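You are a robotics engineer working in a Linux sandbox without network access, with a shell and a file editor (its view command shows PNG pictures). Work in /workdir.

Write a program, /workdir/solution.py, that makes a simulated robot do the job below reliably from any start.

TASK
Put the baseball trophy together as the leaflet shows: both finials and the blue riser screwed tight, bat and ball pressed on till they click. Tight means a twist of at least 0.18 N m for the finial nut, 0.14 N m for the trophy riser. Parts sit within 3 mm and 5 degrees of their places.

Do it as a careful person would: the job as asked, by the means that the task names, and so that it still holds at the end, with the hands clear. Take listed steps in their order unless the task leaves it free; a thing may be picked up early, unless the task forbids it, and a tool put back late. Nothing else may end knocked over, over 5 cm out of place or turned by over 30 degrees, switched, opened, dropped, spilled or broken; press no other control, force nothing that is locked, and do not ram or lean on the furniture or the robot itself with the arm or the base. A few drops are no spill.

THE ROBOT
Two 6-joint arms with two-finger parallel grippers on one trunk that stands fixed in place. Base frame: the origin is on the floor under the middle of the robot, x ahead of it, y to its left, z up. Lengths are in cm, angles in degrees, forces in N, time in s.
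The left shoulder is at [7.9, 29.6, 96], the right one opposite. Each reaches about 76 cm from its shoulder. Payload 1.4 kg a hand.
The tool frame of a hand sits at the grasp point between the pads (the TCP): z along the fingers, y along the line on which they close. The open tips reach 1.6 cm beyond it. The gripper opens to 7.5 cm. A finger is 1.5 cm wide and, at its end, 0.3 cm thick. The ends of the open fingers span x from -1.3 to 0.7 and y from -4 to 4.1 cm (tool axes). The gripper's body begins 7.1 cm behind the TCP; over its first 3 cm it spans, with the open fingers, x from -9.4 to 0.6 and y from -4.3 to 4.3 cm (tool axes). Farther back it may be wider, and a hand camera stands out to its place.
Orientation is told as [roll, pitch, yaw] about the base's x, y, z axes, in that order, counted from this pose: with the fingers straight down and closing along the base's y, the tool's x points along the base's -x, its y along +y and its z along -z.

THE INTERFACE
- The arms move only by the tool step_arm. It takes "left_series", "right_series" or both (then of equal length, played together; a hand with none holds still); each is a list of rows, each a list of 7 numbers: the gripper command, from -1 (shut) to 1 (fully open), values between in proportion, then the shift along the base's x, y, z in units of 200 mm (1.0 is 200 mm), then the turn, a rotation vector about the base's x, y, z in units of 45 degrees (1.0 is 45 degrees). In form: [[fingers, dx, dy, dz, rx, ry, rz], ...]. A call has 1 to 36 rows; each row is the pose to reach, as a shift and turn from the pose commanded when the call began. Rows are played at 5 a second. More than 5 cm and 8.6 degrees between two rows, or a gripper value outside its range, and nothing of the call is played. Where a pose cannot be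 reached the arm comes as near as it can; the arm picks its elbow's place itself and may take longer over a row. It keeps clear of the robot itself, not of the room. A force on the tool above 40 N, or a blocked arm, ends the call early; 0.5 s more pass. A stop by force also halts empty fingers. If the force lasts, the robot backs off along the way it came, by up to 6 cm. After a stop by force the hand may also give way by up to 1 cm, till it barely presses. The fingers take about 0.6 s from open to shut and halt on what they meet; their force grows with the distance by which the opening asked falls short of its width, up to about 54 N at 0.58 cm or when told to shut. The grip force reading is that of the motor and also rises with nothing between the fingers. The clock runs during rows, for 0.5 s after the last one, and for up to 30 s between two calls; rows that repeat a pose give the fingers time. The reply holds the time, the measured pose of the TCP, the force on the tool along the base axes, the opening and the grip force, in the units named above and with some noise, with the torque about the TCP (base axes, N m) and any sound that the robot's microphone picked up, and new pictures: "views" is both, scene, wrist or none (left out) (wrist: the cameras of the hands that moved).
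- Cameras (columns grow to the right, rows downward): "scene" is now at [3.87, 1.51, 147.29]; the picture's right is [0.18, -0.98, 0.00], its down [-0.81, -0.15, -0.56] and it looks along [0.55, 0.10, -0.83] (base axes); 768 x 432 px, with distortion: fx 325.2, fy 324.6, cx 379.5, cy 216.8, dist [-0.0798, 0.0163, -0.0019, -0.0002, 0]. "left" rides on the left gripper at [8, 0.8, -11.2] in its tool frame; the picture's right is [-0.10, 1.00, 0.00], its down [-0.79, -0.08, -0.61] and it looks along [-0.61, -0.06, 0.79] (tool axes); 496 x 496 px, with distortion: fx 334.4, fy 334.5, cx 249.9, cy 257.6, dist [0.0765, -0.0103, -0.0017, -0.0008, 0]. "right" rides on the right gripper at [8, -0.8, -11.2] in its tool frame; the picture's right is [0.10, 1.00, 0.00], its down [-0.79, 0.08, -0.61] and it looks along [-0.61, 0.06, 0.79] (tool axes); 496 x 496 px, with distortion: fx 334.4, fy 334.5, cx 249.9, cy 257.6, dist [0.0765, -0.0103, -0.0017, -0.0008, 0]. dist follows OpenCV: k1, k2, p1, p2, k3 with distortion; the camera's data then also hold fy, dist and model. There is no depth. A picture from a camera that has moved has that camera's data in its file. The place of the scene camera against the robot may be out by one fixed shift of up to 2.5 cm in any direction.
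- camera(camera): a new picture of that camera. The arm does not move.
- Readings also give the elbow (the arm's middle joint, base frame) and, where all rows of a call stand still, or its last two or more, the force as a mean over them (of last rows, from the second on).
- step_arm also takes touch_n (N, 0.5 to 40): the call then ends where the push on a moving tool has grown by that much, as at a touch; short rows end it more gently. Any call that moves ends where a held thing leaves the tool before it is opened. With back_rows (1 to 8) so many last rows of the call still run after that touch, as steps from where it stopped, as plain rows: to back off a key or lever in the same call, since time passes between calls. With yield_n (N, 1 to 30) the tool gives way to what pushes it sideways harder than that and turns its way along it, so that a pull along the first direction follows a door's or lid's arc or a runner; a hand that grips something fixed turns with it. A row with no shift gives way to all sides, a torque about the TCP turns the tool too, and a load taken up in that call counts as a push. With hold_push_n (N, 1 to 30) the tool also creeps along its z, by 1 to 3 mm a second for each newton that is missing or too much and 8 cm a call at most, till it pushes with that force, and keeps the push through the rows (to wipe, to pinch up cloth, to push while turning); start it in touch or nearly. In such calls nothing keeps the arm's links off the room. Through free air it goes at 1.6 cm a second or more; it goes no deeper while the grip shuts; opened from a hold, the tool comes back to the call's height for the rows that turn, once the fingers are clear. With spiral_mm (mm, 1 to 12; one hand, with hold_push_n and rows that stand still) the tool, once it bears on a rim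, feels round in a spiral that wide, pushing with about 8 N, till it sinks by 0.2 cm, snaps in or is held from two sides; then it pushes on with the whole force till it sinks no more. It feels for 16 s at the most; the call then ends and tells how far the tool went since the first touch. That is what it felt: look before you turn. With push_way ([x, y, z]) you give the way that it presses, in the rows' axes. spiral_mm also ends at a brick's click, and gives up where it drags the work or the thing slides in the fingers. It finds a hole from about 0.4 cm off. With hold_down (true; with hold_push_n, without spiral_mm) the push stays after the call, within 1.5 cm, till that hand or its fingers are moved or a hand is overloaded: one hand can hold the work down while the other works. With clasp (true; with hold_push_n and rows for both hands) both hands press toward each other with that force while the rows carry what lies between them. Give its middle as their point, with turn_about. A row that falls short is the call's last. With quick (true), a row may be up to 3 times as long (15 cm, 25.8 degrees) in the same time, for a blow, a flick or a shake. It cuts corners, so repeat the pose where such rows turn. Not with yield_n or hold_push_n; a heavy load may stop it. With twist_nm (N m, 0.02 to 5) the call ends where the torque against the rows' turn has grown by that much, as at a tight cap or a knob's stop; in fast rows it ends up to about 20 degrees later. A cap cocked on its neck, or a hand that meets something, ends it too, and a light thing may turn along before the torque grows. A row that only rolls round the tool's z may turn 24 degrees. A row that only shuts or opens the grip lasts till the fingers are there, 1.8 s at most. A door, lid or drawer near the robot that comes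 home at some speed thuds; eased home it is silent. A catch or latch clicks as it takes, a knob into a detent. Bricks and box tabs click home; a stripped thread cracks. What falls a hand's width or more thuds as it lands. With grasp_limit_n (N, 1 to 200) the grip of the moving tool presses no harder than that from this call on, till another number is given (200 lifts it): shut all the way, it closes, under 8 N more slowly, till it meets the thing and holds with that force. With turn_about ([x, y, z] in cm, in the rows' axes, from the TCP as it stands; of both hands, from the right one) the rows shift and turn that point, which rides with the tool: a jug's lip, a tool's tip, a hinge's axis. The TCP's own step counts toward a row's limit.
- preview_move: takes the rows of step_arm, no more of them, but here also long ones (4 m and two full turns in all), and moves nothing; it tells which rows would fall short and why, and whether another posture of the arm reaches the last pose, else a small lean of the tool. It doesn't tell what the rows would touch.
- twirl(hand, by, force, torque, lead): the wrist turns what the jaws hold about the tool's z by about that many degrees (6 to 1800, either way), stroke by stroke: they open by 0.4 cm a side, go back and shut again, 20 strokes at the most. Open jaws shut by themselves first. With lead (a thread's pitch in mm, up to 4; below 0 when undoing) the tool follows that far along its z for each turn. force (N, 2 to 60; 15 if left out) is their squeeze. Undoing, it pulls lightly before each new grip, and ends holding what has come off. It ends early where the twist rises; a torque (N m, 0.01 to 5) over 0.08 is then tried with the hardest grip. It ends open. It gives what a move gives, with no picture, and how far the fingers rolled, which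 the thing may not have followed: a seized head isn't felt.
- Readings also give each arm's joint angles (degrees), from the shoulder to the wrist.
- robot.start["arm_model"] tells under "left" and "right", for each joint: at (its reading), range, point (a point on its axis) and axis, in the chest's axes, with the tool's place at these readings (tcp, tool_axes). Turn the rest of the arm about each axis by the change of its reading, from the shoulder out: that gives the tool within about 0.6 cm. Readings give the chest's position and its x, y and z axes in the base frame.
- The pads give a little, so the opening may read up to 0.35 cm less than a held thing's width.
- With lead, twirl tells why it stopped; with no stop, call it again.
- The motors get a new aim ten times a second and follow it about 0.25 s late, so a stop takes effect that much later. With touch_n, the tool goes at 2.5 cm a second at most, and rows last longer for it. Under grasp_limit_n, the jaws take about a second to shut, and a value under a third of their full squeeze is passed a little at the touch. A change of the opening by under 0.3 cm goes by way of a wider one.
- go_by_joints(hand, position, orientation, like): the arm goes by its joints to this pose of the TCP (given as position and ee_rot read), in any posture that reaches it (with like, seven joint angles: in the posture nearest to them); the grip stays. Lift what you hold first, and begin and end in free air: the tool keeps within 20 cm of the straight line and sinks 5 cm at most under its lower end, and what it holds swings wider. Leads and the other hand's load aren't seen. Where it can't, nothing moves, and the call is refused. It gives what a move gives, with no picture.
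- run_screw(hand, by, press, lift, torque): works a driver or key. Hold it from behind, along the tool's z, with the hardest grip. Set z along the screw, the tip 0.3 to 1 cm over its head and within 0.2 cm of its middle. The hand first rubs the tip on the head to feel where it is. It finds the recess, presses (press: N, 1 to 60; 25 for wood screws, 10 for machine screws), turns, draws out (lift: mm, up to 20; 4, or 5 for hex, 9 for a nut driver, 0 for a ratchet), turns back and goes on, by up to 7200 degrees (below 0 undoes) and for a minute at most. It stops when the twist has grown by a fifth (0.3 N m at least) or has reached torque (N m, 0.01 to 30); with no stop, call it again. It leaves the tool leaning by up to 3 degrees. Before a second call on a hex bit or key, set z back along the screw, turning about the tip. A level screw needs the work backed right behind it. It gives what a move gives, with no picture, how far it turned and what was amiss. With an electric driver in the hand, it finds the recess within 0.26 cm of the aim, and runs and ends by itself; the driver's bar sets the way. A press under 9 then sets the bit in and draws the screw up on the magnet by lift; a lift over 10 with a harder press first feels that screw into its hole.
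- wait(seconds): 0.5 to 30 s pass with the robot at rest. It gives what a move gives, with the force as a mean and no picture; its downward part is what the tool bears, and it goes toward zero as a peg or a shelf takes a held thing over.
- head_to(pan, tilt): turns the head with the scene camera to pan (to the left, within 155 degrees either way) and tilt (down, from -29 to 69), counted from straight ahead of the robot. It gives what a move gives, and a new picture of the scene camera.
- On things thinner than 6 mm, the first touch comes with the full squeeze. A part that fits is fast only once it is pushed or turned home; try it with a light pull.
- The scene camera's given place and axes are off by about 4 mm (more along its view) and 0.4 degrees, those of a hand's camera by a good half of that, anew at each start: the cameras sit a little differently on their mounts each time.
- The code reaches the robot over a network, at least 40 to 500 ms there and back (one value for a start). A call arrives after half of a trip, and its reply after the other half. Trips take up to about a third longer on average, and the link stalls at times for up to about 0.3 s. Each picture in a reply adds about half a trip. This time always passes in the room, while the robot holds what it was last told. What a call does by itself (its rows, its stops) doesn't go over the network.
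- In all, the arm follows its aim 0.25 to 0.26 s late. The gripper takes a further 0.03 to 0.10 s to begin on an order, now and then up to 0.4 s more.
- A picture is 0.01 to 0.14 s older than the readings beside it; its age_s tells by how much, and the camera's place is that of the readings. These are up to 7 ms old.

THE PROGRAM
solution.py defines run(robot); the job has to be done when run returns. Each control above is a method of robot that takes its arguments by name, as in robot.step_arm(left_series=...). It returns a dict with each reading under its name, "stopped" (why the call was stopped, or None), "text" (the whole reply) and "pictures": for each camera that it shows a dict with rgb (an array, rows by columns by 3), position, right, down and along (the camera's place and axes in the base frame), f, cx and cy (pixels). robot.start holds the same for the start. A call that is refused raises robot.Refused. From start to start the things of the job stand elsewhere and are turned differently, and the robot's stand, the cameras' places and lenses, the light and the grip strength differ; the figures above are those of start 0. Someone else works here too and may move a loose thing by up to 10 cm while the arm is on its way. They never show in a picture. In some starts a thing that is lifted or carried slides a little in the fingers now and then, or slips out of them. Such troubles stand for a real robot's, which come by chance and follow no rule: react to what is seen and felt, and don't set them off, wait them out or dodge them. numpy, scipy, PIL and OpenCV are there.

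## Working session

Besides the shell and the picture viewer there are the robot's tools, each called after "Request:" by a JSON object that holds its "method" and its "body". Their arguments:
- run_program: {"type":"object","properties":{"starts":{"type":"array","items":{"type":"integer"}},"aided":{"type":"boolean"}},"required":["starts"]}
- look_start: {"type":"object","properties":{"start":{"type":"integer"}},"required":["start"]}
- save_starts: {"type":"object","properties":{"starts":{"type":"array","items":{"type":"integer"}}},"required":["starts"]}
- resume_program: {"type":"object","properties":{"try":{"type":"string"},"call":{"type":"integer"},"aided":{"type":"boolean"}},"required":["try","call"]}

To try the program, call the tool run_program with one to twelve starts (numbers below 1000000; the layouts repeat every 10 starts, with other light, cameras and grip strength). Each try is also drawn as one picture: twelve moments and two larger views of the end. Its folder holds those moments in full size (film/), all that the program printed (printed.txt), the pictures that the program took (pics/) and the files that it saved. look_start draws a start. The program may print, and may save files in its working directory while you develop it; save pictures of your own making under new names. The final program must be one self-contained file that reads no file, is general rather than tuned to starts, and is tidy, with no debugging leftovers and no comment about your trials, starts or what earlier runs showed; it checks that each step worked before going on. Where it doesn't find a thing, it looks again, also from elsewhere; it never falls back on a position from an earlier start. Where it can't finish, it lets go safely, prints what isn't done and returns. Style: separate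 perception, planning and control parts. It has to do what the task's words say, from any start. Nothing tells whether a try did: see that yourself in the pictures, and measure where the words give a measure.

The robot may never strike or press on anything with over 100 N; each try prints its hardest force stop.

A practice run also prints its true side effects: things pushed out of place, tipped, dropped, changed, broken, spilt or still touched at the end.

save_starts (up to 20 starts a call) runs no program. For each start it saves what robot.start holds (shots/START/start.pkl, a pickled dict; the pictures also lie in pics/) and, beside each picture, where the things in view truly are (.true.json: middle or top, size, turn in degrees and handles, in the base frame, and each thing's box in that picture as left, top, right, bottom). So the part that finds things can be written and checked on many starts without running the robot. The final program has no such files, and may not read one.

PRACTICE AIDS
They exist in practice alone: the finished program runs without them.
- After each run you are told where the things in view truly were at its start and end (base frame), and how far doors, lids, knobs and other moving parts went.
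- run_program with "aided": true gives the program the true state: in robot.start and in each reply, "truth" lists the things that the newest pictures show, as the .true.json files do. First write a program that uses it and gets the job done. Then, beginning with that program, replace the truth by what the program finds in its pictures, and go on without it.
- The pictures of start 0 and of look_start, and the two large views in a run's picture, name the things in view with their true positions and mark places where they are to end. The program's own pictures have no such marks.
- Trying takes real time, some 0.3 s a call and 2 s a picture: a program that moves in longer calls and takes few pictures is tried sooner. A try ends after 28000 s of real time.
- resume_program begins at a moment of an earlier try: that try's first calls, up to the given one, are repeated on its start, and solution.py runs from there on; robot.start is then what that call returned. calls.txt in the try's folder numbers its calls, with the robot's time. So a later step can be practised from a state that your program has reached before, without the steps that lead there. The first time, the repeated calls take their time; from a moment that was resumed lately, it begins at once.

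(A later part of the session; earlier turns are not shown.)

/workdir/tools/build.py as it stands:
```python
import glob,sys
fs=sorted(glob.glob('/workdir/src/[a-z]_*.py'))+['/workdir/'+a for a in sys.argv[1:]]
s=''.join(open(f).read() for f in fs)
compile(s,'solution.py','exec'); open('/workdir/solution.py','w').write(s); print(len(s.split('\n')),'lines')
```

Request:
{"method": "run_program", "body": {"starts": [41,42,45,46,47,48], "aided": true}}

```text
start 41: the program ran to its end; ended at 929 s after 277 calls; force stops 0; side effects: trophy bat on the floor; picture: runs/026_start41/film.png
truly, at the start (base frame, cm): trophy base middle [39.2, -11.9, 81.0], turned -135.0 degrees; trophy column middle [46.2, 0.4, 78.0], turned 140.0 degrees; trophy column middle [47.2, 18.9, 78.0], turned 130.0 degrees; marble slab middle [60.0, 13.9, 75.3], turned 43.0 degrees; little bat middle [32.4, 4.5, 77.6], turned -156.0 degrees; finial nut middle [49.4, -16.1, 75.7], turned 46.0 degrees; finial nut middle [55.8, -22.5, 75.7], turned -157.0 degrees; trophy riser middle [40.8, 8.8, 76.2], turned -168.0 degrees; trophy ball middle [61.1, -32.6, 76.9], turned 73.0 degrees; brown carton right bottom flap middle [44.7, 63.5, 74.4], turned to -0.0 degrees (shut 90.0, open 0.0); red tape gun middle [56.8, 40.1, 76.9], turned 7.0 degrees; brown carton back bottom flap middle [44.5, 67.0, 75.1], turned to 0.0 degrees (shut 90.0, open 0.0); brown carton right wall middle [53.7, 62.9, 74.4], turned to 2.0 degrees (shut 90.0, open 0.0); brown carton back wall middle [53.9, 66.5, 75.1], turned to 178.0 degrees (shut 90.0, open 0.0)
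truly, at the end (base frame, cm): trophy base middle [39.2, -11.9, 81.0], turned -135.0 degrees; trophy column middle [46.2, 0.4, 78.0], turned 140.0 degrees; trophy column middle [34.5, 14.0, 75.6], turned -63.0 degrees; marble slab middle [60.0, 13.9, 75.3], turned 43.0 degrees; little bat middle [31.9, 7.5, 1.1], turned -67.0 degrees; finial nut middle [49.4, -16.1, 75.7], turned 46.0 degrees; finial nut middle [55.8, -22.8, 75.7], turned -138.0 degrees; trophy riser middle [43.8, 6.9, 76.2], turned -167.0 degrees; trophy ball middle [47.9, -38.1, 76.4], turned 82.0 degrees; brown carton right bottom flap middle [44.7, 63.5, 74.4], turned to -0.0 degrees (shut 90.0, open 0.0); brown carton back bottom flap middle [44.5, 67.0, 75.1], turned to 0.0 degrees (shut 90.0, open 0.0); brown carton right wall middle [53.7, 62.9, 74.4], turned to 2.0 degrees (shut 90.0, open 0.0); brown carton back wall middle [53.9, 66.5, 75.1], turned to 178.0 degrees (shut 90.0, open 0.0)
truly, parts that move: brown carton right bottom flap turns from 90 (shut) to 0 (open) degrees: -0 at the start, -0 to -0 on the way, -0 at the end; brown carton back bottom flap turns from 90 (shut) to 0 (open) degrees: 0 at the start, 0 to 0 on the way, 0 at the end; brown carton right wall turns from 90 (shut) to 0 (open) degrees: 2 at the start, 2 to 2 on the way, 2 at the end; brown carton back wall turns from 90 (shut) to 0 (open) degrees: 178 at the start, 178 to 178 on the way, 178 at the end; brown carton front bottom flap turns from 90 (shut) to 0 (open) degrees: 0 at the start, 0 to 0 on the way, 0 at the end; brown carton right top flap turns from 90 (shut) to 0 (open) degrees: -0 at the start, -0 to -0 on the way, -0 at the end; brown carton back top flap turns from 90 (shut) to 0 (open) degrees: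 0 at the start, 0 to 0 on the way, 0 at the end
riser dropped to [([43.8, 6.9, 76.2], 0)]
  believed upright after 0 [([43.8, 6.9, 76.2], 0)]
ball dropped to [([47.9, -38.1, 76.4], 69)]
  believed upright after 0 [([47.9, -38.1, 76.4], 69)]
finial dropped to [([49.4, -16.1, 75.7], 0), ([55.8, -22.8, 75.7], 0)]
  believed upright after 0 [([49.4, -16.1, 75.7], 0), ([55.8, -22.8, 75.7], 0)]
bat dropped to [([31.9, 7.5, 1.1], 97)]
  trouble Trouble('no bat can be found')
  trouble Trouble('no bat can be found')
  trouble Trouble('no bat can be found')
  trouble Trouble('no bat can be found')
  trouble Trouble('no bat can be found')
  gave up [([31.9, 7.5, 1.1], 97)]
column dropped to [([46.2, 0.4, 78.0], 0), ([46.6, 20.6, 75.7], 90)]
  trouble Trouble('there is no other place for the column')
  believed upright after 2 [([46.2, 0.4, 78.0], 0), ([34.5, 14.0, 75.6], 90)]

start 42: the program ran to its end; ended at 365 s after 138 calls; force stops 0; side effects: none; picture: runs/026_start42/film.png
truly, at the start (base frame, cm): trophy base middle [46.8, 16.6, 81.0], turned 131.0 degrees; trophy column middle [52.5, -5.7, 78.0], turned 10.0 degrees; trophy column middle [44.6, 38.5, 78.0], turned -49.0 degrees; marble slab middle [61.8, 25.1, 75.3], turned -147.0 degrees; little bat middle [47.6, 32.1, 77.6], turned 96.0 degrees; finial nut middle [63.0, -12.3, 75.7], turned -106.0 degrees; finial nut middle [47.2, 0.1, 75.7], turned -60.0 degrees; trophy riser middle [39.5, -16.0, 76.2], turned -20.0 degrees; trophy ball middle [51.1, -16.3, 76.9], turned -98.0 degrees
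truly, at the end (base frame, cm): trophy base middle [46.8, 16.6, 81.0], turned 131.0 degrees; trophy column middle [52.5, -5.7, 78.0], turned 10.0 degrees; trophy column middle [42.6, -7.3, 78.0], turned 133.0 degrees; marble slab middle [61.8, 25.1, 75.3], turned -147.0 degrees; little bat middle [52.6, 40.7, 75.1], turned 162.0 degrees; finial nut middle [63.0, -12.3, 75.7], turned -106.0 degrees; finial nut middle [47.2, 0.1, 75.3], turned -126.0 degrees; trophy riser middle [36.2, -17.0, 76.2], turned -129.0 degrees; trophy ball middle [51.1, -16.3, 76.9], turned -98.0 degrees
truly, parts that move: brown carton right bottom flap turns from 90 (shut) to 0 (open) degrees: -0 at the start, -0 to -0 on the way, -0 at the end; brown carton right wall turns from 90 (shut) to 0 (open) degrees: 2 at the start, 2 to 2 on the way, 2 at the end
riser dropped to [([36.2, -17.0, 76.2], 0)]
  believed upright after 0 [([36.2, -17.0, 76.2], 0)]
bat dropped to [([52.6, 40.7, 75.1], 97)]
  trouble Trouble("the bat can't be taken hold of")
  trouble Trouble("the bat can't be taken hold of")
  trouble Trouble("the bat can't be taken hold of")
  trouble Trouble("the bat can't be taken hold of")
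  gave up [([52.6, 40.7, 75.1], 97)]
column dropped to [([52.5, -5.7, 78.0], 0), ([40.9, -0.2, 75.7], 90)]
  believed upright after 1 [([52.5, -5.7, 78.0], 0), ([42.6, -7.3, 78.0], 0)]
ball not dropped
finial dropped to [([63.0, -12.3, 75.7], 0), ([47.2, 0.1, 75.3], 90)]
  believed upright after 0 [([63.0, -12.3, 75.7], 0), ([47.2, 0.1, 75.3], 90)]

start 45: the program ran to its end; ended at 524 s after 173 calls; force stops 0; side effects: trophy finial1 on the floor; picture: runs/026_start45/film.png
truly, at the start (base frame, cm): trophy base middle [37.2, -7.6, 81.0], turned -136.0 degrees; trophy column middle [34.2, 4.1, 78.0], turned -110.0 degrees; trophy column middle [50.0, 2.2, 78.0], turned -32.0 degrees; marble slab middle [60.3, 19.0, 75.3], turned 67.0 degrees; little bat middle [44.5, 4.8, 77.6], turned 21.0 degrees; finial nut middle [44.8, -18.3, 75.7], turned 73.0 degrees; finial nut middle [30.3, -22.6, 75.7], turned 17.0 degrees; trophy riser middle [34.0, -37.7, 76.2], turned 45.0 degrees; trophy ball middle [46.2, -28.9, 76.9], turned -175.0 degrees; red tape gun middle [53.3, 43.7, 76.9], turned 7.0 degrees; brown carton right bottom flap middle [41.2, 67.0, 74.4], turned to -0.0 degrees (shut 90.0, open 0.0); brown carton back bottom flap middle [41.0, 70.5, 75.1], turned to 0.0 degrees (shut 90.0, open 0.0); brown carton right wall middle [50.2, 66.5, 74.4], turned to 2.0 degrees (shut 90.0, open 0.0); brown carton back wall middle [50.4, 70.0, 75.1], turned to 178.0 degrees (shut 90.0, open 0.0)
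truly, at the end (base frame, cm): trophy base middle [37.2, -7.6, 81.0], turned -136.0 degrees; trophy column middle [35.2, 0.1, 77.4], turned -76.0 degrees; trophy column middle [51.9, -22.9, 78.0], turned -92.0 degrees; marble slab middle [60.3, 19.0, 75.3], turned 67.0 degrees; little bat middle [47.6, -2.4, 75.1], turned 24.0 degrees; finial nut middle [44.8, -18.3, 75.7], turned 73.0 degrees; finial nut middle [36.8, -15.1, 1.1], turned 92.0 degrees; trophy riser middle [34.9, -35.1, 76.2], turned 31.0 degrees; trophy ball middle [44.5, -32.5, 76.4], turned -175.0 degrees; brown carton right bottom flap middle [41.2, 67.0, 74.4], turned to -0.0 degrees (shut 90.0, open 0.0); brown carton back bottom flap middle [41.0, 70.5, 75.1], turned to 0.0 degrees (shut 90.0, open 0.0); brown carton right wall middle [50.2, 66.5, 74.4], turned to 2.0 degrees (shut 90.0, open 0.0); brown carton back wall middle [50.4, 70.0, 75.1], turned to 178.0 degrees (shut 90.0, open 0.0); red tape gun middle [53.3, 43.7, 76.9], turned 7.0 degrees
truly, parts that move: brown carton right bottom flap turns from 90 (shut) to 0 (open) degrees: -0 at the start, -0 to -0 on the way, -0 at the end; brown carton back bottom flap turns from 90 (shut) to 0 (open) degrees: 0 at the start, 0 to 0 on the way, 0 at the end; brown carton right wall turns from 90 (shut) to 0 (open) degrees: 2 at the start, 2 to 2 on the way, 2 at the end; brown carton back wall turns from 90 (shut) to 0 (open) degrees: 178 at the start, 178 to 178 on the way, 178 at the end
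column dropped to [([35.2, 0.1, 77.4], 60), ([50.0, 2.2, 78.0], 0)]
  trouble Trouble('the column is not where it was seen')
  trouble Trouble('the column is not where it was seen')
  trouble Trouble("the column can't be taken hold of")
  trouble Trouble("the column can't be taken hold of")
  gave up [([35.2, 0.1, 77.4], 60), ([50.0, 2.2, 78.0], 0)]
ball dropped to [([44.5, -32.5, 76.4], 69)]
  believed upright after 0 [([44.5, -32.5, 76.4], 69)]
bat dropped to [([47.6, -2.4, 75.1], 97)]
  trouble Trouble('the column is not where it was seen')
  trouble Trouble('the column is not where it was seen')
  trouble Trouble("the bat can't be taken hold of")
  trouble Trouble("the bat can't be taken hold of")
  gave up [([47.6, -2.4, 75.1], 97)]
riser dropped to [([34.9, -35.1, 76.2], 0)]
  believed upright after 0 [([34.9, -35.1, 76.2], 0)]
finial dropped to [([44.8, -18.3, 75.7], 0), ([36.8, -15.1, 1.1], 117)]
  missing

start 46: the program ran to its end; ended at 502 s after 161 calls; force stops 0; side effects: trophy finial1 on the floor; picture: runs/026_start46/film.png
truly, at the start (base frame, cm): trophy base middle [52.8, 15.0, 81.0], turned -104.0 degrees; trophy column middle [37.6, 7.5, 78.0], turned -30.0 degrees; trophy column middle [44.2, 44.7, 78.0], turned -42.0 degrees; marble slab middle [37.5, 30.7, 75.3], turned 95.0 degrees; little bat middle [42.1, 1.0, 77.6], turned -45.0 degrees; finial nut middle [49.0, -16.0, 75.7], turned 122.0 degrees; finial nut middle [35.0, 13.9, 75.7], turned 81.0 degrees; trophy riser middle [42.6, -7.4, 76.2], turned 150.0 degrees; trophy ball middle [54.9, -19.9, 76.9], turned -46.0 degrees
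truly, at the end (base frame, cm): trophy base middle [52.8, 15.0, 81.0], turned -104.0 degrees; trophy column middle [37.6, 7.5, 78.0], turned -30.0 degrees; trophy column middle [47.4, 45.9, 78.0], turned 125.0 degrees; marble slab middle [37.5, 30.7, 75.3], turned 95.0 degrees; little bat middle [34.5, -1.0, 77.6], turned -174.0 degrees; finial nut middle [49.0, -16.0, 75.7], turned 122.0 degrees; finial nut middle [-4.1, 74.8, 1.7], turned -106.0 degrees; trophy riser middle [45.7, -10.7, 76.2], turned 150.0 degrees; trophy ball middle [63.6, -33.4, 76.4], turned -52.0 degrees; red tape gun middle [57.0, 61.5, 76.9], turned 6.0 degrees
truly, parts that move: brown carton right bottom flap turns from 90 (shut) to 0 (open) degrees: -0 at the start, -0 to -0 on the way, -0 at the end; brown carton right wall turns from 90 (shut) to 0 (open) degrees: 2 at the start, 2 to 2 on the way, 2 at the end; brown carton right top flap turns from 90 (shut) to 0 (open) degrees: -0 at the start, -0 to -0 on the way, -0 at the end; brown carton back bottom flap turns from 90 (shut) to 0 (open) degrees: 0 at the start, 0 to 0 on the way, 0 at the end; brown carton back wall turns from 90 (shut) to 0 (open) degrees: 178 at the start, 178 to 178 on the way, 178 at the end; brown carton back top flap turns from 90 (shut) to 0 (open) degrees: 0 at the start, 0 to 0 on the way, 0 at the end
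column dropped to [([37.6, 7.5, 78.0], 0), ([39.2, 50.2, 75.7], 90)]
  believed upright after 1 [([37.6, 7.5, 78.0], 0), ([47.4, 45.9, 78.0], 0)]
ball dropped to [([63.6, -33.4, 76.4], 69)]
  believed upright after 0 [([63.6, -33.4, 76.4], 69)]
riser dropped to [([45.7, -10.7, 76.2], 0)]
  believed upright after 0 [([45.7, -10.7, 76.2], 0)]
bat dropped to [([42.5, 8.1, 75.1], 97)]
  believed upright after 1 [([34.5, -1.0, 77.6], 0)]
finial dropped to [([49.0, -16.0, 75.7], 0), ([-4.1, 74.8, 1.7], 0)]
  believed upright after 0 [([49.0, -16.0, 75.7], 0), ([-4.1, 74.8, 1.7], 0)]

start 47: the program ran to its end; ended at 622 s after 186 calls; force stops 0; side effects: trophy column0 on the floor; picture: runs/026_start47/film.png
truly, at the start (base frame, cm): trophy base middle [58.9, 4.4, 81.0], turned -99.0 degrees; trophy column middle [40.4, 24.7, 78.0], turned 17.0 degrees; trophy column middle [49.2, 23.0, 78.0], turned 37.0 degrees; marble slab middle [59.3, 25.7, 75.3], turned 128.0 degrees; little bat middle [40.5, -4.0, 77.6], turned 16.0 degrees; finial nut middle [55.5, -17.8, 75.7], turned 155.0 degrees; finial nut middle [45.6, -7.4, 75.7], turned 118.0 degrees; trophy riser middle [44.8, 8.6, 76.2], turned -177.0 degrees; trophy ball middle [66.2, -28.5, 76.9], turned 44.0 degrees
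truly, at the end (base frame, cm): trophy base middle [58.9, 4.4, 81.0], turned -99.0 degrees; trophy column middle [50.2, 47.8, 75.7], turned 78.0 degrees; marble slab middle [59.3, 25.7, 75.3], turned 128.0 degrees; little bat middle [43.5, 2.7, 75.1], turned -26.0 degrees; finial nut middle [55.5, -17.8, 75.7], turned 155.0 degrees; finial nut middle [41.7, -9.1, 75.3], turned 120.0 degrees; trophy riser middle [42.2, 8.0, 75.7], turned 76.0 degrees; trophy ball middle [66.5, -29.8, 76.9], turned 44.0 degrees
truly, parts that move: brown carton right bottom flap turns from 90 (shut) to 0 (open) degrees: -0 at the start, -0 to -0 on the way, -0 at the end; brown carton right wall turns from 90 (shut) to 0 (open) degrees: 2 at the start, 2 to 2 on the way, 2 at the end; brown carton back bottom flap turns from 90 (shut) to 0 (open) degrees: 0 at the start, 0 to 0 on the way, 0 at the end; brown carton back wall turns from 90 (shut) to 0 (open) degrees: 178 at the start, 178 to 178 on the way, 178 at the end; brown carton back top flap turns from 90 (shut) to 0 (open) degrees: 0 at the start, 0 to 0 on the way, 0 at the end
column dropped to [([99.0, 30.7, 1.7], 90), ([50.2, 47.8, 75.7], 90)]
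  trouble Trouble('the column is not where it was seen')
  trouble Trouble("the column can't be taken hold of")
  trouble Trouble("the column can't be taken hold of")
  trouble Trouble("the column can't be taken hold of")
  trouble Trouble("the column can't be taken hold of")
  gave up [([50.2, 47.8, 75.7], 90)]
bat dropped to [([43.3, 2.3, 75.1], 97)]
  trouble Trouble('the bat slid in the fingers')
  trouble Trouble('the bat is not where it was seen')
  trouble Trouble('the bat is not where it was seen')
  trouble Trouble('no bat can be found')
  trouble Trouble('the bat is not where it was seen')
  gave up [([43.7, 2.8, 75.1], 97)]
riser dropped to [([42.2, 8.0, 75.7], 98)]
  believed upright after 0 [([42.2, 8.0, 75.7], 98)]
finial dropped to [([55.5, -17.8, 75.7], 0), ([41.7, -9.1, 75.3], 90)]
  believed upright after 0 [([55.5, -17.8, 75.7], 0), ([41.7, -9.1, 75.3], 90)]
ball dropped to [([66.5, -29.8, 76.9], 0)]
  believed upright after 0 [([66.5, -29.8, 76.9], 0)]

start 48: the program ran to its end; ended at 480 s after 173 calls; force stops 0; side effects: none; picture: runs/026_start48/film.png
truly, at the start (base frame, cm): trophy base middle [55.8, 13.1, 81.0], turned -104.0 degrees; trophy column middle [57.6, 30.5, 78.0], turned 20.0 degrees; trophy column middle [52.7, 35.7, 78.0], turned 6.0 degrees; marble slab middle [71.9, 38.5, 75.3], turned -102.0 degrees; little bat middle [42.7, 16.9, 77.6], turned 98.0 degrees; finial nut middle [59.7, -8.0, 75.7], turned 1.0 degrees; finial nut middle [58.2, -22.6, 75.7], turned 144.0 degrees; trophy riser middle [49.6, -1.5, 76.2], turned 28.0 degrees; trophy ball middle [48.3, -20.7, 76.9], turned 30.0 degrees
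truly, at the end (base frame, cm): trophy base middle [55.8, 13.1, 81.0], turned -104.0 degrees; trophy column middle [53.3, 30.0, 75.7], turned -90.0 degrees; trophy column middle [48.6, 43.8, 78.0], turned 6.0 degrees; marble slab middle [71.9, 38.5, 75.3], turned -102.0 degrees; little bat middle [37.1, 18.1, 74.5], turned 73.0 degrees; finial nut middle [59.7, -8.0, 75.7], turned 1.0 degrees; finial nut middle [57.5, -24.0, 75.7], turned -168.0 degrees; trophy riser middle [56.6, -6.6, 75.7], turned 62.0 degrees; trophy ball middle [48.5, -22.0, 76.9], turned 26.0 degrees
truly, parts that move: brown carton right bottom flap turns from 90 (shut) to 0 (open) degrees: -0 at the start, -0 to -0 on the way, -0 at the end; brown carton right wall turns from 90 (shut) to 0 (open) degrees: 2 at the start, 2 to 2 on the way, 2 at the end; brown carton back bottom flap turns from 90 (shut) to 0 (open) degrees: 0 at the start, 0 to 0 on the way, 0 at the end
finial dropped to [([59.7, -8.0, 75.7], 0), ([57.5, -24.0, 75.7], 0)]
  believed upright after 0 [([59.7, -8.0, 75.7], 0), ([57.5, -24.0, 75.7], 0)]
column dropped to [([53.3, 30.0, 75.7], 90), ([52.7, 35.7, 78.0], 0)]
  trouble Trouble("the column can't be taken hold of")
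  trouble Trouble("the column can't be taken hold of")
  trouble Trouble("the column can't be taken hold of")
  gave up [([53.3, 30.0, 75.7], 90), ([48.6, 43.8, 78.0], 0)]
bat dropped to [([37.1, 18.1, 74.5], 108)]
  trouble Trouble('the bat is not where it was seen')
  trouble Trouble('the bat is not where it was seen')
  trouble Trouble("the bat can't be taken hold of")
  trouble Trouble("the bat can't be taken hold of")
  trouble Trouble("the bat can't be taken hold of")
  gave up [([37.1, 18.1, 74.5], 108)]
ball dropped to [([48.5, -22.0, 76.9], 0)]
  believed upright after 0 [([48.5, -22.0, 76.9], 0)]
riser dropped to [([56.6, -6.6, 75.7], 98)]
  believed upright after 0 [([56.6, -6.6, 75.7], 98)]
```

```bash
cd /workdir && python3 tools/build.py && rm -rf old/src_027 && cp -r src old/src_027 && cp solution.py old/solution_027.py && grep -c "harness\|truth" solution.py
```

```text
2376 lines
0
```

Request:
{"method": "run_program", "body": {"starts": [60,61,62,63,64,65,66,67,68,69], "aided": false}}

```text
start 60: the program ran to its end; ended at 1305 s after 627 calls; force stops 0; side effects: none; picture: runs/027_start60/film.png
truly, at the start (base frame, cm): trophy base middle [59.4, 12.3, 81.0], turned -102.0 degrees; trophy column middle [45.0, 34.1, 78.0], turned -166.0 degrees; trophy column middle [51.3, 22.0, 78.0], turned 153.0 degrees; marble slab middle [68.0, 34.7, 75.3], turned -88.0 degrees; little bat middle [46.3, 0.9, 77.6], turned 12.0 degrees; finial nut middle [40.2, -5.2, 75.7], turned -127.0 degrees; finial nut middle [45.5, -15.2, 75.7], turned -163.0 degrees; trophy riser middle [70.1, -11.5, 76.2], turned -113.0 degrees; trophy ball middle [41.6, 7.9, 76.9], turned 23.0 degrees
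truly, at the end (base frame, cm): trophy base middle [44.1, 23.2, 81.0], turned -94.0 degrees; trophy column middle [43.7, 17.3, 81.2], turned 178.0 degrees; trophy column middle [44.4, 28.9, 81.2], turned 154.0 degrees; marble slab middle [44.1, 23.1, 86.5], turned -95.0 degrees; little bat middle [44.1, 23.2, 80.8], turned 38.0 degrees; finial nut middle [44.5, 29.0, 88.3], turned -104.0 degrees; finial nut middle [43.7, 17.4, 88.3], turned -153.0 degrees; trophy riser middle [44.1, 23.1, 88.8], turned -66.0 degrees; trophy ball middle [44.1, 23.1, 93.1], turned 70.0 degrees
truly, parts that move: brown carton right bottom flap turns from 90 (shut) to 0 (open) degrees: -0 at the start, -0 to -0 on the way, -0 at the end; brown carton right wall turns from 90 (shut) to 0 (open) degrees: 2 at the start, 2 to 2 on the way, 2 at the end; brown carton back bottom flap turns from 90 (shut) to 0 (open) degrees: 0 at the start, 0 to 0 on the way, 0 at the end; brown carton right top flap turns from 90 (shut) to 0 (open) degrees: -0 at the start, -0 to -0 on the way, -0 at the end; brown carton back wall turns from 90 (shut) to 0 (open) degrees: 178 at the start, 178 to 178 on the way, 178 at the end; brown carton back top flap turns from 90 (shut) to 0 (open) degrees: 0 at the start, 0 to 0 on the way, 0 at the end
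the bat is on, 0.04 cm from home by the camera
the column is on, 0.03 cm from home by the camera
the column is on, 0.01 cm from home by the camera
the slab is on, 0.00 cm from home by the camera
the finial is on, 0.14 cm from home by the camera
the finial is on, 0.16 cm from home by the camera
the riser is on, 0.00 cm from home by the camera
the ball is on, 0.05 cm from home by the camera
the trophy is put together

start 61: the program ran to its end; ended at 354 s after 121 calls; force stops 0; side effects: none; picture: runs/027_start61/film.png
truly, at the start (base frame, cm): trophy base middle [39.2, -11.9, 81.0], turned -135.0 degrees; trophy column middle [46.2, 0.4, 78.0], turned 140.0 degrees; trophy column middle [47.2, 18.9, 78.0], turned 130.0 degrees; marble slab middle [60.0, 13.9, 75.3], turned 43.0 degrees; little bat middle [32.4, 4.5, 77.6], turned -156.0 degrees; finial nut middle [49.4, -16.1, 75.7], turned 46.0 degrees; finial nut middle [55.8, -22.5, 75.7], turned -157.0 degrees; trophy riser middle [40.8, 8.8, 76.2], turned -168.0 degrees; trophy ball middle [61.1, -32.6, 76.9], turned 73.0 degrees; brown carton right bottom flap middle [44.7, 63.5, 74.4], turned to -0.0 degrees (shut 90.0, open 0.0); red tape gun middle [56.8, 40.1, 76.9], turned 7.0 degrees; brown carton back bottom flap middle [44.5, 67.0, 75.1], turned to 0.0 degrees (shut 90.0, open 0.0); brown carton right wall middle [53.7, 62.9, 74.4], turned to 2.0 degrees (shut 90.0, open 0.0); brown carton back wall middle [53.9, 66.5, 75.1], turned to 178.0 degrees (shut 90.0, open 0.0)
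truly, at the end (base frame, cm): trophy base middle [41.5, -26.4, 81.0], turned -155.0 degrees; trophy column middle [46.7, -23.9, 81.2], turned 90.0 degrees; trophy column middle [47.2, 18.9, 78.0], turned 130.0 degrees; marble slab middle [60.0, 13.9, 75.3], turned 43.0 degrees; little bat middle [41.5, -26.4, 80.8], turned 168.0 degrees; finial nut middle [57.3, -16.6, 75.7], turned 54.0 degrees; finial nut middle [55.8, -22.5, 75.7], turned -157.0 degrees; trophy riser middle [40.8, 8.8, 76.2], turned -168.0 degrees; trophy ball middle [61.1, -32.6, 76.9], turned 73.0 degrees; brown carton right bottom flap middle [44.7, 63.5, 74.4], turned to -0.0 degrees (shut 90.0, open 0.0); brown carton back bottom flap middle [44.5, 67.0, 75.1], turned to 0.0 degrees (shut 90.0, open 0.0); brown carton right wall middle [53.7, 62.9, 74.4], turned to 2.0 degrees (shut 90.0, open 0.0); brown carton back wall middle [53.9, 66.5, 75.1], turned to 178.0 degrees (shut 90.0, open 0.0); brown carton front bottom flap middle [45.4, 82.0, 74.2], turned to 0.0 degrees (shut 90.0, open 0.0)
truly, parts that move: brown carton right bottom flap turns from 90 (shut) to 0 (open) degrees: -0 at the start, -0 to -0 on the way, -0 at the end; brown carton back bottom flap turns from 90 (shut) to 0 (open) degrees: 0 at the start, 0 to 0 on the way, 0 at the end; brown carton right wall turns from 90 (shut) to 0 (open) degrees: 2 at the start, 2 to 2 on the way, 2 at the end; brown carton back wall turns from 90 (shut) to 0 (open) degrees: 178 at the start, 178 to 178 on the way, 178 at the end; brown carton front bottom flap turns from 90 (shut) to 0 (open) degrees: 0 at the start, 0 to 0 on the way, 0 at the end
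the finial is not where it was seen
the trophy is not where it was
the bat is on, 0.06 cm from home by the camera
the column is on, 0.04 cm from home by the camera
the right hand cannot reach there
the right hand cannot reach there
the right hand cannot reach there
the right hand cannot reach there
the right hand cannot reach there
the right hand cannot reach there
the right hand cannot reach there
not done: column, slab, finial, finial, riser, ball

start 62: the program ran to its end; ended at 1509 s after 587 calls; force stops 0; side effects: none; picture: runs/027_start62/film.png
truly, at the start (base frame, cm): trophy base middle [46.8, 16.6, 81.0], turned 131.0 degrees; trophy column middle [52.5, -5.7, 78.0], turned 10.0 degrees; trophy column middle [44.6, 38.5, 78.0], turned -49.0 degrees; marble slab middle [61.8, 25.1, 75.3], turned -147.0 degrees; little bat middle [47.6, 32.1, 77.6], turned 96.0 degrees; finial nut middle [63.0, -12.3, 75.7], turned -106.0 degrees; finial nut middle [47.2, 0.1, 75.7], turned -60.0 degrees; trophy riser middle [39.5, -16.0, 76.2], turned -20.0 degrees; trophy ball middle [51.1, -16.3, 76.9], turned -98.0 degrees
truly, at the end (base frame, cm): trophy base middle [40.5, -19.8, 81.0], turned 119.0 degrees; trophy column middle [43.3, -24.8, 81.2], turned 2.0 degrees; trophy column middle [37.6, -14.7, 81.2], turned -123.0 degrees; marble slab middle [40.5, -19.7, 86.5], turned 119.0 degrees; little bat middle [40.5, -19.8, 80.8], turned 62.0 degrees; finial nut middle [37.6, -14.7, 88.3], turned -112.0 degrees; finial nut middle [43.3, -24.8, 88.3], turned -117.0 degrees; trophy riser middle [40.5, -19.7, 88.8], turned -55.0 degrees; trophy ball middle [40.5, -19.7, 93.1], turned -93.0 degrees
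truly, parts that move: brown carton right bottom flap turns from 90 (shut) to 0 (open) degrees: -0 at the start, -0 to -0 on the way, -0 at the end; brown carton right wall turns from 90 (shut) to 0 (open) degrees: 2 at the start, 2 to 2 on the way, 2 at the end
the bat is on, 0.07 cm from home by the camera
the column is on, 0.00 cm from home by the camera
the column is on, 0.01 cm from home by the camera
the slab is on, 0.00 cm from home by the camera
the finial is on, 0.02 cm from home by the camera
the finial is on, 0.00 cm from home by the camera
the riser is on, 0.00 cm from home by the camera
the ball is on, 0.05 cm from home by the camera
the trophy is put together

start 63: the program ran to its end; ended at 1314 s after 544 calls; force stops 0; side effects: none; picture: runs/027_start63/film.png
truly, at the start (base frame, cm): trophy base middle [44.9, 1.7, 81.0], turned -133.0 degrees; trophy column middle [33.2, 1.9, 78.0], turned 74.0 degrees; trophy column middle [50.0, 15.5, 78.0], turned 94.0 degrees; marble slab middle [65.5, 25.9, 75.3], turned -133.0 degrees; little bat middle [48.3, -14.5, 77.6], turned -71.0 degrees; finial nut middle [43.8, -11.5, 75.7], turned -23.0 degrees; finial nut middle [50.9, -19.7, 75.7], turned -153.0 degrees; trophy riser middle [34.4, -15.0, 76.2], turned -138.0 degrees; trophy ball middle [58.2, -22.7, 76.9], turned -81.0 degrees; red tape gun middle [56.8, 47.2, 76.9], turned 7.0 degrees; brown carton right bottom flap middle [44.7, 70.5, 74.4], turned to -0.0 degrees (shut 90.0, open 0.0); brown carton back bottom flap middle [44.5, 74.1, 75.1], turned to 0.0 degrees (shut 90.0, open 0.0); brown carton right wall middle [53.7, 70.0, 74.4], turned to 2.0 degrees (shut 90.0, open 0.0)
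truly, at the end (base frame, cm): trophy base middle [39.4, -30.5, 81.0], turned -131.0 degrees; trophy column middle [43.2, -26.1, 81.2], turned 28.0 degrees; trophy column middle [35.5, -34.8, 81.2], turned 3.0 degrees; marble slab middle [39.3, -30.4, 86.5], turned 49.0 degrees; little bat middle [39.4, -30.5, 80.8], turned -117.0 degrees; finial nut middle [43.2, -26.1, 88.3], turned -34.0 degrees; finial nut middle [35.6, -34.8, 88.3], turned 162.0 degrees; trophy riser middle [39.3, -30.4, 88.8], turned 156.0 degrees; trophy ball middle [39.3, -30.4, 93.1], turned -77.0 degrees; brown carton right bottom flap middle [44.7, 70.5, 74.4], turned to -0.0 degrees (shut 90.0, open 0.0); brown carton back bottom flap middle [44.5, 74.1, 75.1], turned to 0.0 degrees (shut 90.0, open 0.0); red tape gun middle [56.8, 47.2, 76.9], turned 7.0 degrees; brown carton right wall middle [53.7, 70.0, 74.4], turned to 2.0 degrees (shut 90.0, open 0.0)
truly, parts that move: brown carton right bottom flap turns from 90 (shut) to 0 (open) degrees: -0 at the start, -0 to -0 on the way, -0 at the end; brown carton back bottom flap turns from 90 (shut) to 0 (open) degrees: 0 at the start, 0 to 0 on the way, 0 at the end; brown carton right wall turns from 90 (shut) to 0 (open) degrees: 2 at the start, 2 to 2 on the way, 2 at the end; brown carton right top flap turns from 90 (shut) to 0 (open) degrees: -0 at the start, -0 to -0 on the way, -0 at the end
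the base can't be brought within reach
the bat is on, 0.06 cm from home by the camera
the column is on, 0.06 cm from home by the camera
the column is on, 0.03 cm from home by the camera
the slab is on, 0.00 cm from home by the camera
the finial is on, 0.02 cm from home by the camera
the finial is on, 0.10 cm from home by the camera
the riser is not where it was seen
the riser is on, 0.00 cm from home by the camera
the ball is on, 0.04 cm from home by the camera
the trophy is put together

start 64: the program ran to its end; ended at 1122 s after 496 calls; force stops 1, the hardest at 59 N; side effects: none; picture: runs/027_start64/film.png
truly, at the start (base frame, cm): trophy base middle [53.7, -1.7, 81.0], turned -135.0 degrees; trophy column middle [50.0, 13.7, 78.0], turned -172.0 degrees; trophy column middle [57.1, 14.7, 78.0], turned 78.0 degrees; marble slab middle [74.6, 1.8, 75.3], turned -7.0 degrees; little bat middle [42.3, 13.9, 77.6], turned -167.0 degrees; finial nut middle [37.1, 6.1, 75.7], turned 67.0 degrees; finial nut middle [32.2, -0.8, 75.7], turned -121.0 degrees; trophy riser middle [41.3, -32.9, 76.2], turned -83.0 degrees; trophy ball middle [41.2, -24.6, 76.9], turned 138.0 degrees; leaflet middle [70.8, -24.5, 87.3], turned -138.0 degrees
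truly, at the end (base frame, cm): trophy base middle [34.8, -14.3, 81.0], turned -136.0 degrees; trophy column middle [39.0, -10.3, 81.2], turned 172.0 degrees; trophy column middle [30.6, -18.4, 81.2], turned 43.0 degrees; marble slab middle [34.7, -14.4, 86.5], turned -136.0 degrees; little bat middle [34.8, -14.3, 80.8], turned 177.0 degrees; finial nut middle [39.0, -10.2, 88.3], turned -28.0 degrees; finial nut middle [30.6, -18.3, 88.3], turned 143.0 degrees; trophy riser middle [34.7, -14.4, 88.8], turned -99.0 degrees; trophy ball middle [34.7, -14.4, 93.1], turned 92.0 degrees
the bat is on, 0.01 cm from home by the camera
the column is on, 0.05 cm from home by the camera
the column is on, 0.03 cm from home by the camera
the slab is on, 0.00 cm from home by the camera
the finial is on, 0.09 cm from home by the camera
the finial is on, 0.00 cm from home by the camera
the riser is on, 0.00 cm from home by the camera
the ball is on, 0.12 cm from home by the camera
the trophy is put together

start 65: the program ran to its end; ended at 213 s after 108 calls; force stops 0; side effects: none; picture: runs/027_start65/film.png
truly, at the start (base frame, cm): trophy base middle [37.2, -7.6, 81.0], turned -136.0 degrees; trophy column middle [34.2, 4.1, 78.0], turned -110.0 degrees; trophy column middle [50.0, 2.2, 78.0], turned -32.0 degrees; marble slab middle [60.3, 19.1, 75.3], turned 67.0 degrees; little bat middle [44.5, 4.8, 77.6], turned 21.0 degrees; finial nut middle [44.8, -18.3, 75.7], turned 73.0 degrees; finial nut middle [30.3, -22.6, 75.7], turned 17.0 degrees; trophy riser middle [34.0, -37.7, 76.2], turned 45.0 degrees; trophy ball middle [46.2, -28.9, 76.9], turned -175.0 degrees
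truly, at the end (base frame, cm): trophy base middle [37.7, -21.5, 81.0], turned -153.0 degrees; trophy column middle [34.2, 4.1, 78.0], turned -110.0 degrees; trophy column middle [50.0, 2.2, 78.0], turned -32.0 degrees; marble slab middle [60.3, 19.1, 75.3], turned 67.0 degrees; little bat middle [44.5, 4.8, 77.6], turned 21.0 degrees; finial nut middle [49.9, -37.3, 75.7], turned 53.0 degrees; finial nut middle [41.8, -42.9, 75.7], turned -23.0 degrees; trophy ball middle [46.2, -28.9, 76.9], turned -175.0 degrees; brown carton right bottom flap middle [41.2, 67.0, 74.4], turned to -0.0 degrees (shut 90.0, open 0.0); brown carton back bottom flap middle [41.0, 70.5, 75.1], turned to 0.0 degrees (shut 90.0, open 0.0); brown carton right wall middle [50.2, 66.5, 74.4], turned to 2.0 degrees (shut 90.0, open 0.0); brown carton back wall middle [50.4, 70.0, 75.1], turned to 178.0 degrees (shut 90.0, open 0.0); red tape gun middle [53.3, 43.7, 76.9], turned 7.0 degrees
truly, parts that move: brown carton right bottom flap turns from 90 (shut) to 0 (open) degrees: -0 at the start, -0 to -0 on the way, -0 at the end; brown carton back bottom flap turns from 90 (shut) to 0 (open) degrees: 0 at the start, 0 to 0 on the way, 0 at the end; brown carton right wall turns from 90 (shut) to 0 (open) degrees: 2 at the start, 2 to 2 on the way, 2 at the end; brown carton back wall turns from 90 (shut) to 0 (open) degrees: 178 at the start, 178 to 178 on the way, 178 at the end
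the right arm was held up on its way
the right arm was held up on its way
the right arm was held up on its way
the right arm was held up on its way
the right arm was held up on its way
the right arm was held up on its way
the right arm was held up on its way
the right arm was held up on its way
not done: bat, column, column, slab, finial, finial, riser, ball

start 66: the program ran to its end; ended at 1202 s after 480 calls; force stops 0; side effects: none; picture: runs/027_start66/film.png
truly, at the start (base frame, cm): trophy base middle [52.8, 15.0, 81.0], turned -104.0 degrees; trophy column middle [37.6, 7.5, 78.0], turned -30.0 degrees; trophy column middle [44.2, 44.7, 78.0], turned -42.0 degrees; marble slab middle [37.5, 30.7, 75.3], turned 95.0 degrees; little bat middle [42.1, 1.0, 77.6], turned -45.0 degrees; finial nut middle [49.0, -16.0, 75.7], turned 122.0 degrees; finial nut middle [35.0, 13.9, 75.7], turned 81.0 degrees; trophy riser middle [42.6, -7.4, 76.2], turned 150.0 degrees; trophy ball middle [54.9, -19.9, 76.9], turned -46.0 degrees
truly, at the end (base frame, cm): trophy base middle [41.3, 26.7, 81.0], turned -92.0 degrees; trophy column middle [41.1, 21.0, 81.2], turned -2.0 degrees; trophy column middle [41.4, 32.5, 81.2], turned -60.0 degrees; marble slab middle [41.2, 26.7, 86.5], turned 88.0 degrees; little bat middle [41.3, 26.7, 80.8], turned -2.0 degrees; finial nut middle [41.1, 20.9, 88.3], turned 134.0 degrees; finial nut middle [41.5, 32.5, 88.3], turned 136.0 degrees; trophy riser middle [41.2, 26.7, 88.8], turned -168.0 degrees; trophy ball middle [41.2, 26.7, 93.1], turned 35.0 degrees
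truly, parts that move: brown carton right wall turns from 90 (shut) to 0 (open) degrees: 2 at the start, 2 to 2 on the way, 2 at the end; brown carton right bottom flap turns from 90 (shut) to 0 (open) degrees: -0 at the start, -0 to -0 on the way, -0 at the end; brown carton right top flap turns from 90 (shut) to 0 (open) degrees: -0 at the start, -0 to -0 on the way, -0 at the end; brown carton back bottom flap turns from 90 (shut) to 0 (open) degrees: 0 at the start, 0 to 0 on the way, 0 at the end; brown carton back wall turns from 90 (shut) to 0 (open) degrees: 178 at the start, 178 to 178 on the way, 178 at the end
the bat is on, 0.09 cm from home by the camera
the column is on, 0.03 cm from home by the camera
the column is on, 0.00 cm from home by the camera
the slab is on, 0.01 cm from home by the camera
the finial is on, 0.00 cm from home by the camera
the finial is on, 0.00 cm from home by the camera
the riser is on, 0.00 cm from home by the camera
the ball is on, 0.06 cm from home by the camera
the trophy is put together

start 67: the program ran to its end; ended at 1205 s after 551 calls; force stops 0; side effects: none; picture: runs/027_start67/film.png
truly, at the start (base frame, cm): trophy base middle [58.9, 4.4, 81.0], turned -99.0 degrees; trophy column middle [40.4, 24.7, 78.0], turned 17.0 degrees; trophy column middle [49.2, 23.0, 78.0], turned 37.0 degrees; marble slab middle [59.3, 25.7, 75.3], turned 128.0 degrees; little bat middle [40.5, -4.0, 77.6], turned 16.0 degrees; finial nut middle [55.5, -17.8, 75.7], turned 155.0 degrees; finial nut middle [45.6, -7.4, 75.7], turned 118.0 degrees; trophy riser middle [44.8, 8.6, 76.2], turned -177.0 degrees; trophy ball middle [66.2, -28.5, 76.9], turned 44.0 degrees
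truly, at the end (base frame, cm): trophy base middle [43.8, 18.1, 81.0], turned -98.0 degrees; trophy column middle [43.0, 12.5, 81.2], turned -1.0 degrees; trophy column middle [44.6, 24.0, 81.2], turned 48.0 degrees; marble slab middle [43.8, 18.2, 86.5], turned 82.0 degrees; little bat middle [43.8, 18.1, 80.8], turned 53.0 degrees; finial nut middle [43.0, 12.4, 88.3], turned 178.0 degrees; finial nut middle [44.7, 23.9, 88.3], turned 140.0 degrees; trophy riser middle [43.8, 18.2, 88.8], turned -139.0 degrees; trophy ball middle [43.8, 18.2, 93.1], turned 107.0 degrees
truly, parts that move: brown carton right bottom flap turns from 90 (shut) to 0 (open) degrees: -0 at the start, -0 to -0 on the way, -0 at the end; brown carton right wall turns from 90 (shut) to 0 (open) degrees: 2 at the start, 2 to 2 on the way, 2 at the end; brown carton back bottom flap turns from 90 (shut) to 0 (open) degrees: 0 at the start, 0 to 0 on the way, 0 at the end; brown carton right top flap turns from 90 (shut) to 0 (open) degrees: -0 at the start, -0 to -0 on the way, -0 at the end; brown carton back wall turns from 90 (shut) to 0 (open) degrees: 178 at the start, 178 to 178 on the way, 178 at the end; brown carton back top flap turns from 90 (shut) to 0 (open) degrees: 0 at the start, 0 to 0 on the way, 0 at the end
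the bat is on, 0.07 cm from home by the camera
the column is on, 0.02 cm from home by the camera
the column is on, 0.00 cm from home by the camera
the slab is on, 0.00 cm from home by the camera
the finial is on, 0.05 cm from home by the camera
the finial is on, 0.10 cm from home by the camera
the riser is on, 0.03 cm from home by the camera
the ball is on, 0.08 cm from home by the camera
the trophy is put together

start 68: the program ran to its end; ended at 1240 s after 527 calls; force stops 0; side effects: none; picture: runs/027_start68/film.png
truly, at the start (base frame, cm): trophy base middle [55.8, 13.1, 81.0], turned -104.0 degrees; trophy column middle [57.6, 30.5, 78.0], turned 20.0 degrees; trophy column middle [52.7, 35.7, 78.0], turned 6.0 degrees; marble slab middle [71.9, 38.5, 75.3], turned -102.0 degrees; little bat middle [42.7, 16.9, 77.6], turned 98.0 degrees; finial nut middle [59.7, -8.0, 75.7], turned 1.0 degrees; finial nut middle [58.2, -22.6, 75.7], turned 144.0 degrees; trophy riser middle [49.6, -1.5, 76.2], turned 28.0 degrees; trophy ball middle [48.3, -20.7, 76.9], turned 30.0 degrees
truly, at the end (base frame, cm): trophy base middle [44.4, 18.8, 81.0], turned -102.0 degrees; trophy column middle [45.5, 24.3, 81.2], turned 4.0 degrees; trophy column middle [43.2, 13.1, 81.2], turned -24.0 degrees; marble slab middle [44.3, 18.7, 86.5], turned -102.0 degrees; little bat middle [44.4, 18.8, 80.8], turned 96.0 degrees; finial nut middle [45.6, 24.4, 88.3], turned 53.0 degrees; finial nut middle [43.2, 13.1, 88.3], turned 161.0 degrees; trophy riser middle [44.3, 18.7, 88.8], turned 46.0 degrees; trophy ball middle [44.3, 18.7, 93.1], turned 67.0 degrees
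truly, parts that move: brown carton right bottom flap turns from 90 (shut) to 0 (open) degrees: -0 at the start, -0 to -0 on the way, -0 at the end; brown carton right wall turns from 90 (shut) to 0 (open) degrees: 2 at the start, 2 to 2 on the way, 2 at the end; brown carton back bottom flap turns from 90 (shut) to 0 (open) degrees: 0 at the start, 0 to 0 on the way, 0 at the end; brown carton right top flap turns from 90 (shut) to 0 (open) degrees: -0 at the start, -0 to -0 on the way, -0 at the end; brown carton back wall turns from 90 (shut) to 0 (open) degrees: 178 at the start, 178 to 178 on the way, 178 at the end
the bat is on, 0.04 cm from home by the camera
the column is on, 0.03 cm from home by the camera
the column is on, 0.02 cm from home by the camera
the slab is on, 0.01 cm from home by the camera
the finial is on, 0.00 cm from home by the camera
the finial is on, 0.09 cm from home by the camera
the riser is on, 0.00 cm from home by the camera
the ball is on, 0.04 cm from home by the camera
the trophy is put together

start 69: the program ran to its end; ended at 1349 s after 572 calls; force stops 0; side effects: none; picture: runs/027_start69/film.png
truly, at the start (base frame, cm): trophy base middle [62.2, 9.1, 81.0], turned -101.0 degrees; trophy column middle [43.0, 7.8, 78.0], turned -172.0 degrees; trophy column middle [41.7, 26.2, 78.0], turned 154.0 degrees; marble slab middle [54.5, 24.5, 75.3], turned 63.0 degrees; little bat middle [42.2, 18.1, 77.6], turned -123.0 degrees; finial nut middle [52.1, -6.1, 75.7], turned 35.0 degrees; finial nut middle [43.7, -20.6, 75.7], turned -83.0 degrees; trophy riser middle [55.5, -10.4, 76.2], turned 18.0 degrees; trophy ball middle [50.3, -25.8, 76.9], turned 139.0 degrees
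truly, at the end (base frame, cm): trophy base middle [44.7, 22.7, 81.0], turned -93.0 degrees; trophy column middle [44.4, 16.9, 81.2], turned -159.0 degrees; trophy column middle [44.9, 28.5, 81.2], turned 156.0 degrees; marble slab middle [44.6, 22.6, 86.5], turned 87.0 degrees; little bat middle [44.7, 22.7, 80.8], turned -101.0 degrees; finial nut middle [45.0, 28.5, 88.3], turned 44.0 degrees; finial nut middle [44.5, 16.9, 88.3], turned -49.0 degrees; trophy riser middle [44.6, 22.6, 88.8], turned 67.0 degrees; trophy ball middle [44.6, 22.6, 93.1], turned 171.0 degrees
truly, parts that move: brown carton right wall turns from 90 (shut) to 0 (open) degrees: 2 at the start, 2 to 2 on the way, 2 at the end; brown carton right top flap turns from 90 (shut) to 0 (open) degrees: -0 at the start, -0 to -0 on the way, -0 at the end; brown carton right bottom flap turns from 90 (shut) to 0 (open) degrees: -0 at the start, -0 to -0 on the way, -0 at the end; brown carton back wall turns from 90 (shut) to 0 (open) degrees: 178 at the start, 178 to 178 on the way, 178 at the end; brown carton back top flap turns from 90 (shut) to 0 (open) degrees: 0 at the start, 0 to 0 on the way, 0 at the end; brown carton back bottom flap turns from 90 (shut) to 0 (open) degrees: 0 at the start, 0 to 0 on the way, 0 at the end
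the bat is on, 0.08 cm from home by the camera
the column is on, 0.02 cm from home by the camera
the column is on, 0.00 cm from home by the camera
the slab is on, 0.00 cm from home by the camera
the finial is not where it was seen
the finial is on, 0.03 cm from home by the camera
the finial is on, 0.03 cm from home by the camera
the riser is on, 0.03 cm from home by the camera
the ball is on, 0.07 cm from home by the camera
the trophy is put together
```

```bash
cd /workdir; ls runs/027_start65 runs/027_start65/pics | head -70; tail -45 runs/027_start65/calls.txt | cut -c1-260
```

```text
runs/027_start65:
calls.txt
film
film.png
pics
printed.txt
solution.py

runs/027_start65/pics:
000_left.json
000_left.png
000_right.json
000_right.png
000_scene.json
000_scene.png
004_scene.json
004_scene.png
007_right.json
007_right.png
009_right.json
009_right.png
013_right.json
013_right.png
016_scene.json
016_scene.png
019_right.json
019_right.png
022_right.json
022_right.png
028_right.json
028_right.png
031_right.json
031_right.png
040_scene.json
040_scene.png
043_right.json
043_right.png
046_right.json
046_right.png
052_right.json
052_right.png
055_right.json
055_right.png
064_scene.json
064_scene.png
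067_right.json
067_right.png
069_right.json
069_right.png
64 162.9 s step_arm
65 164.0 s step_arm
66 165.4 s step_arm
67 166.3 s step_arm
68 167.7 s step_arm
69 168.6 s step_arm
70 169.9 s step_arm
71 170.9 s step_arm
72 172.2 s step_arm
73 173.1 s step_arm
74 174.4 s step_arm
75 175.3 s step_arm
76 176.7 s step_arm
77 177.6 s step_arm
78 178.9 s step_arm
79 179.9 s step_arm
80 181.2 s step_arm
81 182.2 s step_arm
82 183.5 s step_arm
83 184.4 s step_arm
84 185.7 s step_arm
85 186.7 s step_arm
86 188.0 s step_arm
87 188.9 s step_arm
88 190.2 s step_arm
89 191.2 s step_arm
90 192.5 s step_arm
91 193.4 s step_arm
92 194.8 s step_arm
93 195.7 s step_arm
94 197.0 s step_arm
95 198.0 s step_arm
96 199.3 s step_arm
97 200.2 s step_arm
98 201.5 s step_arm
99 202.5 s step_arm
100 203.8 s step_arm
101 204.7 s step_arm
102 206.0 s step_arm
103 206.9 s step_arm
104 208.2 s step_arm
105 209.2 s step_arm
106 210.5 s step_arm
107 211.4 s step_arm
108 212.8 s step_arm
```

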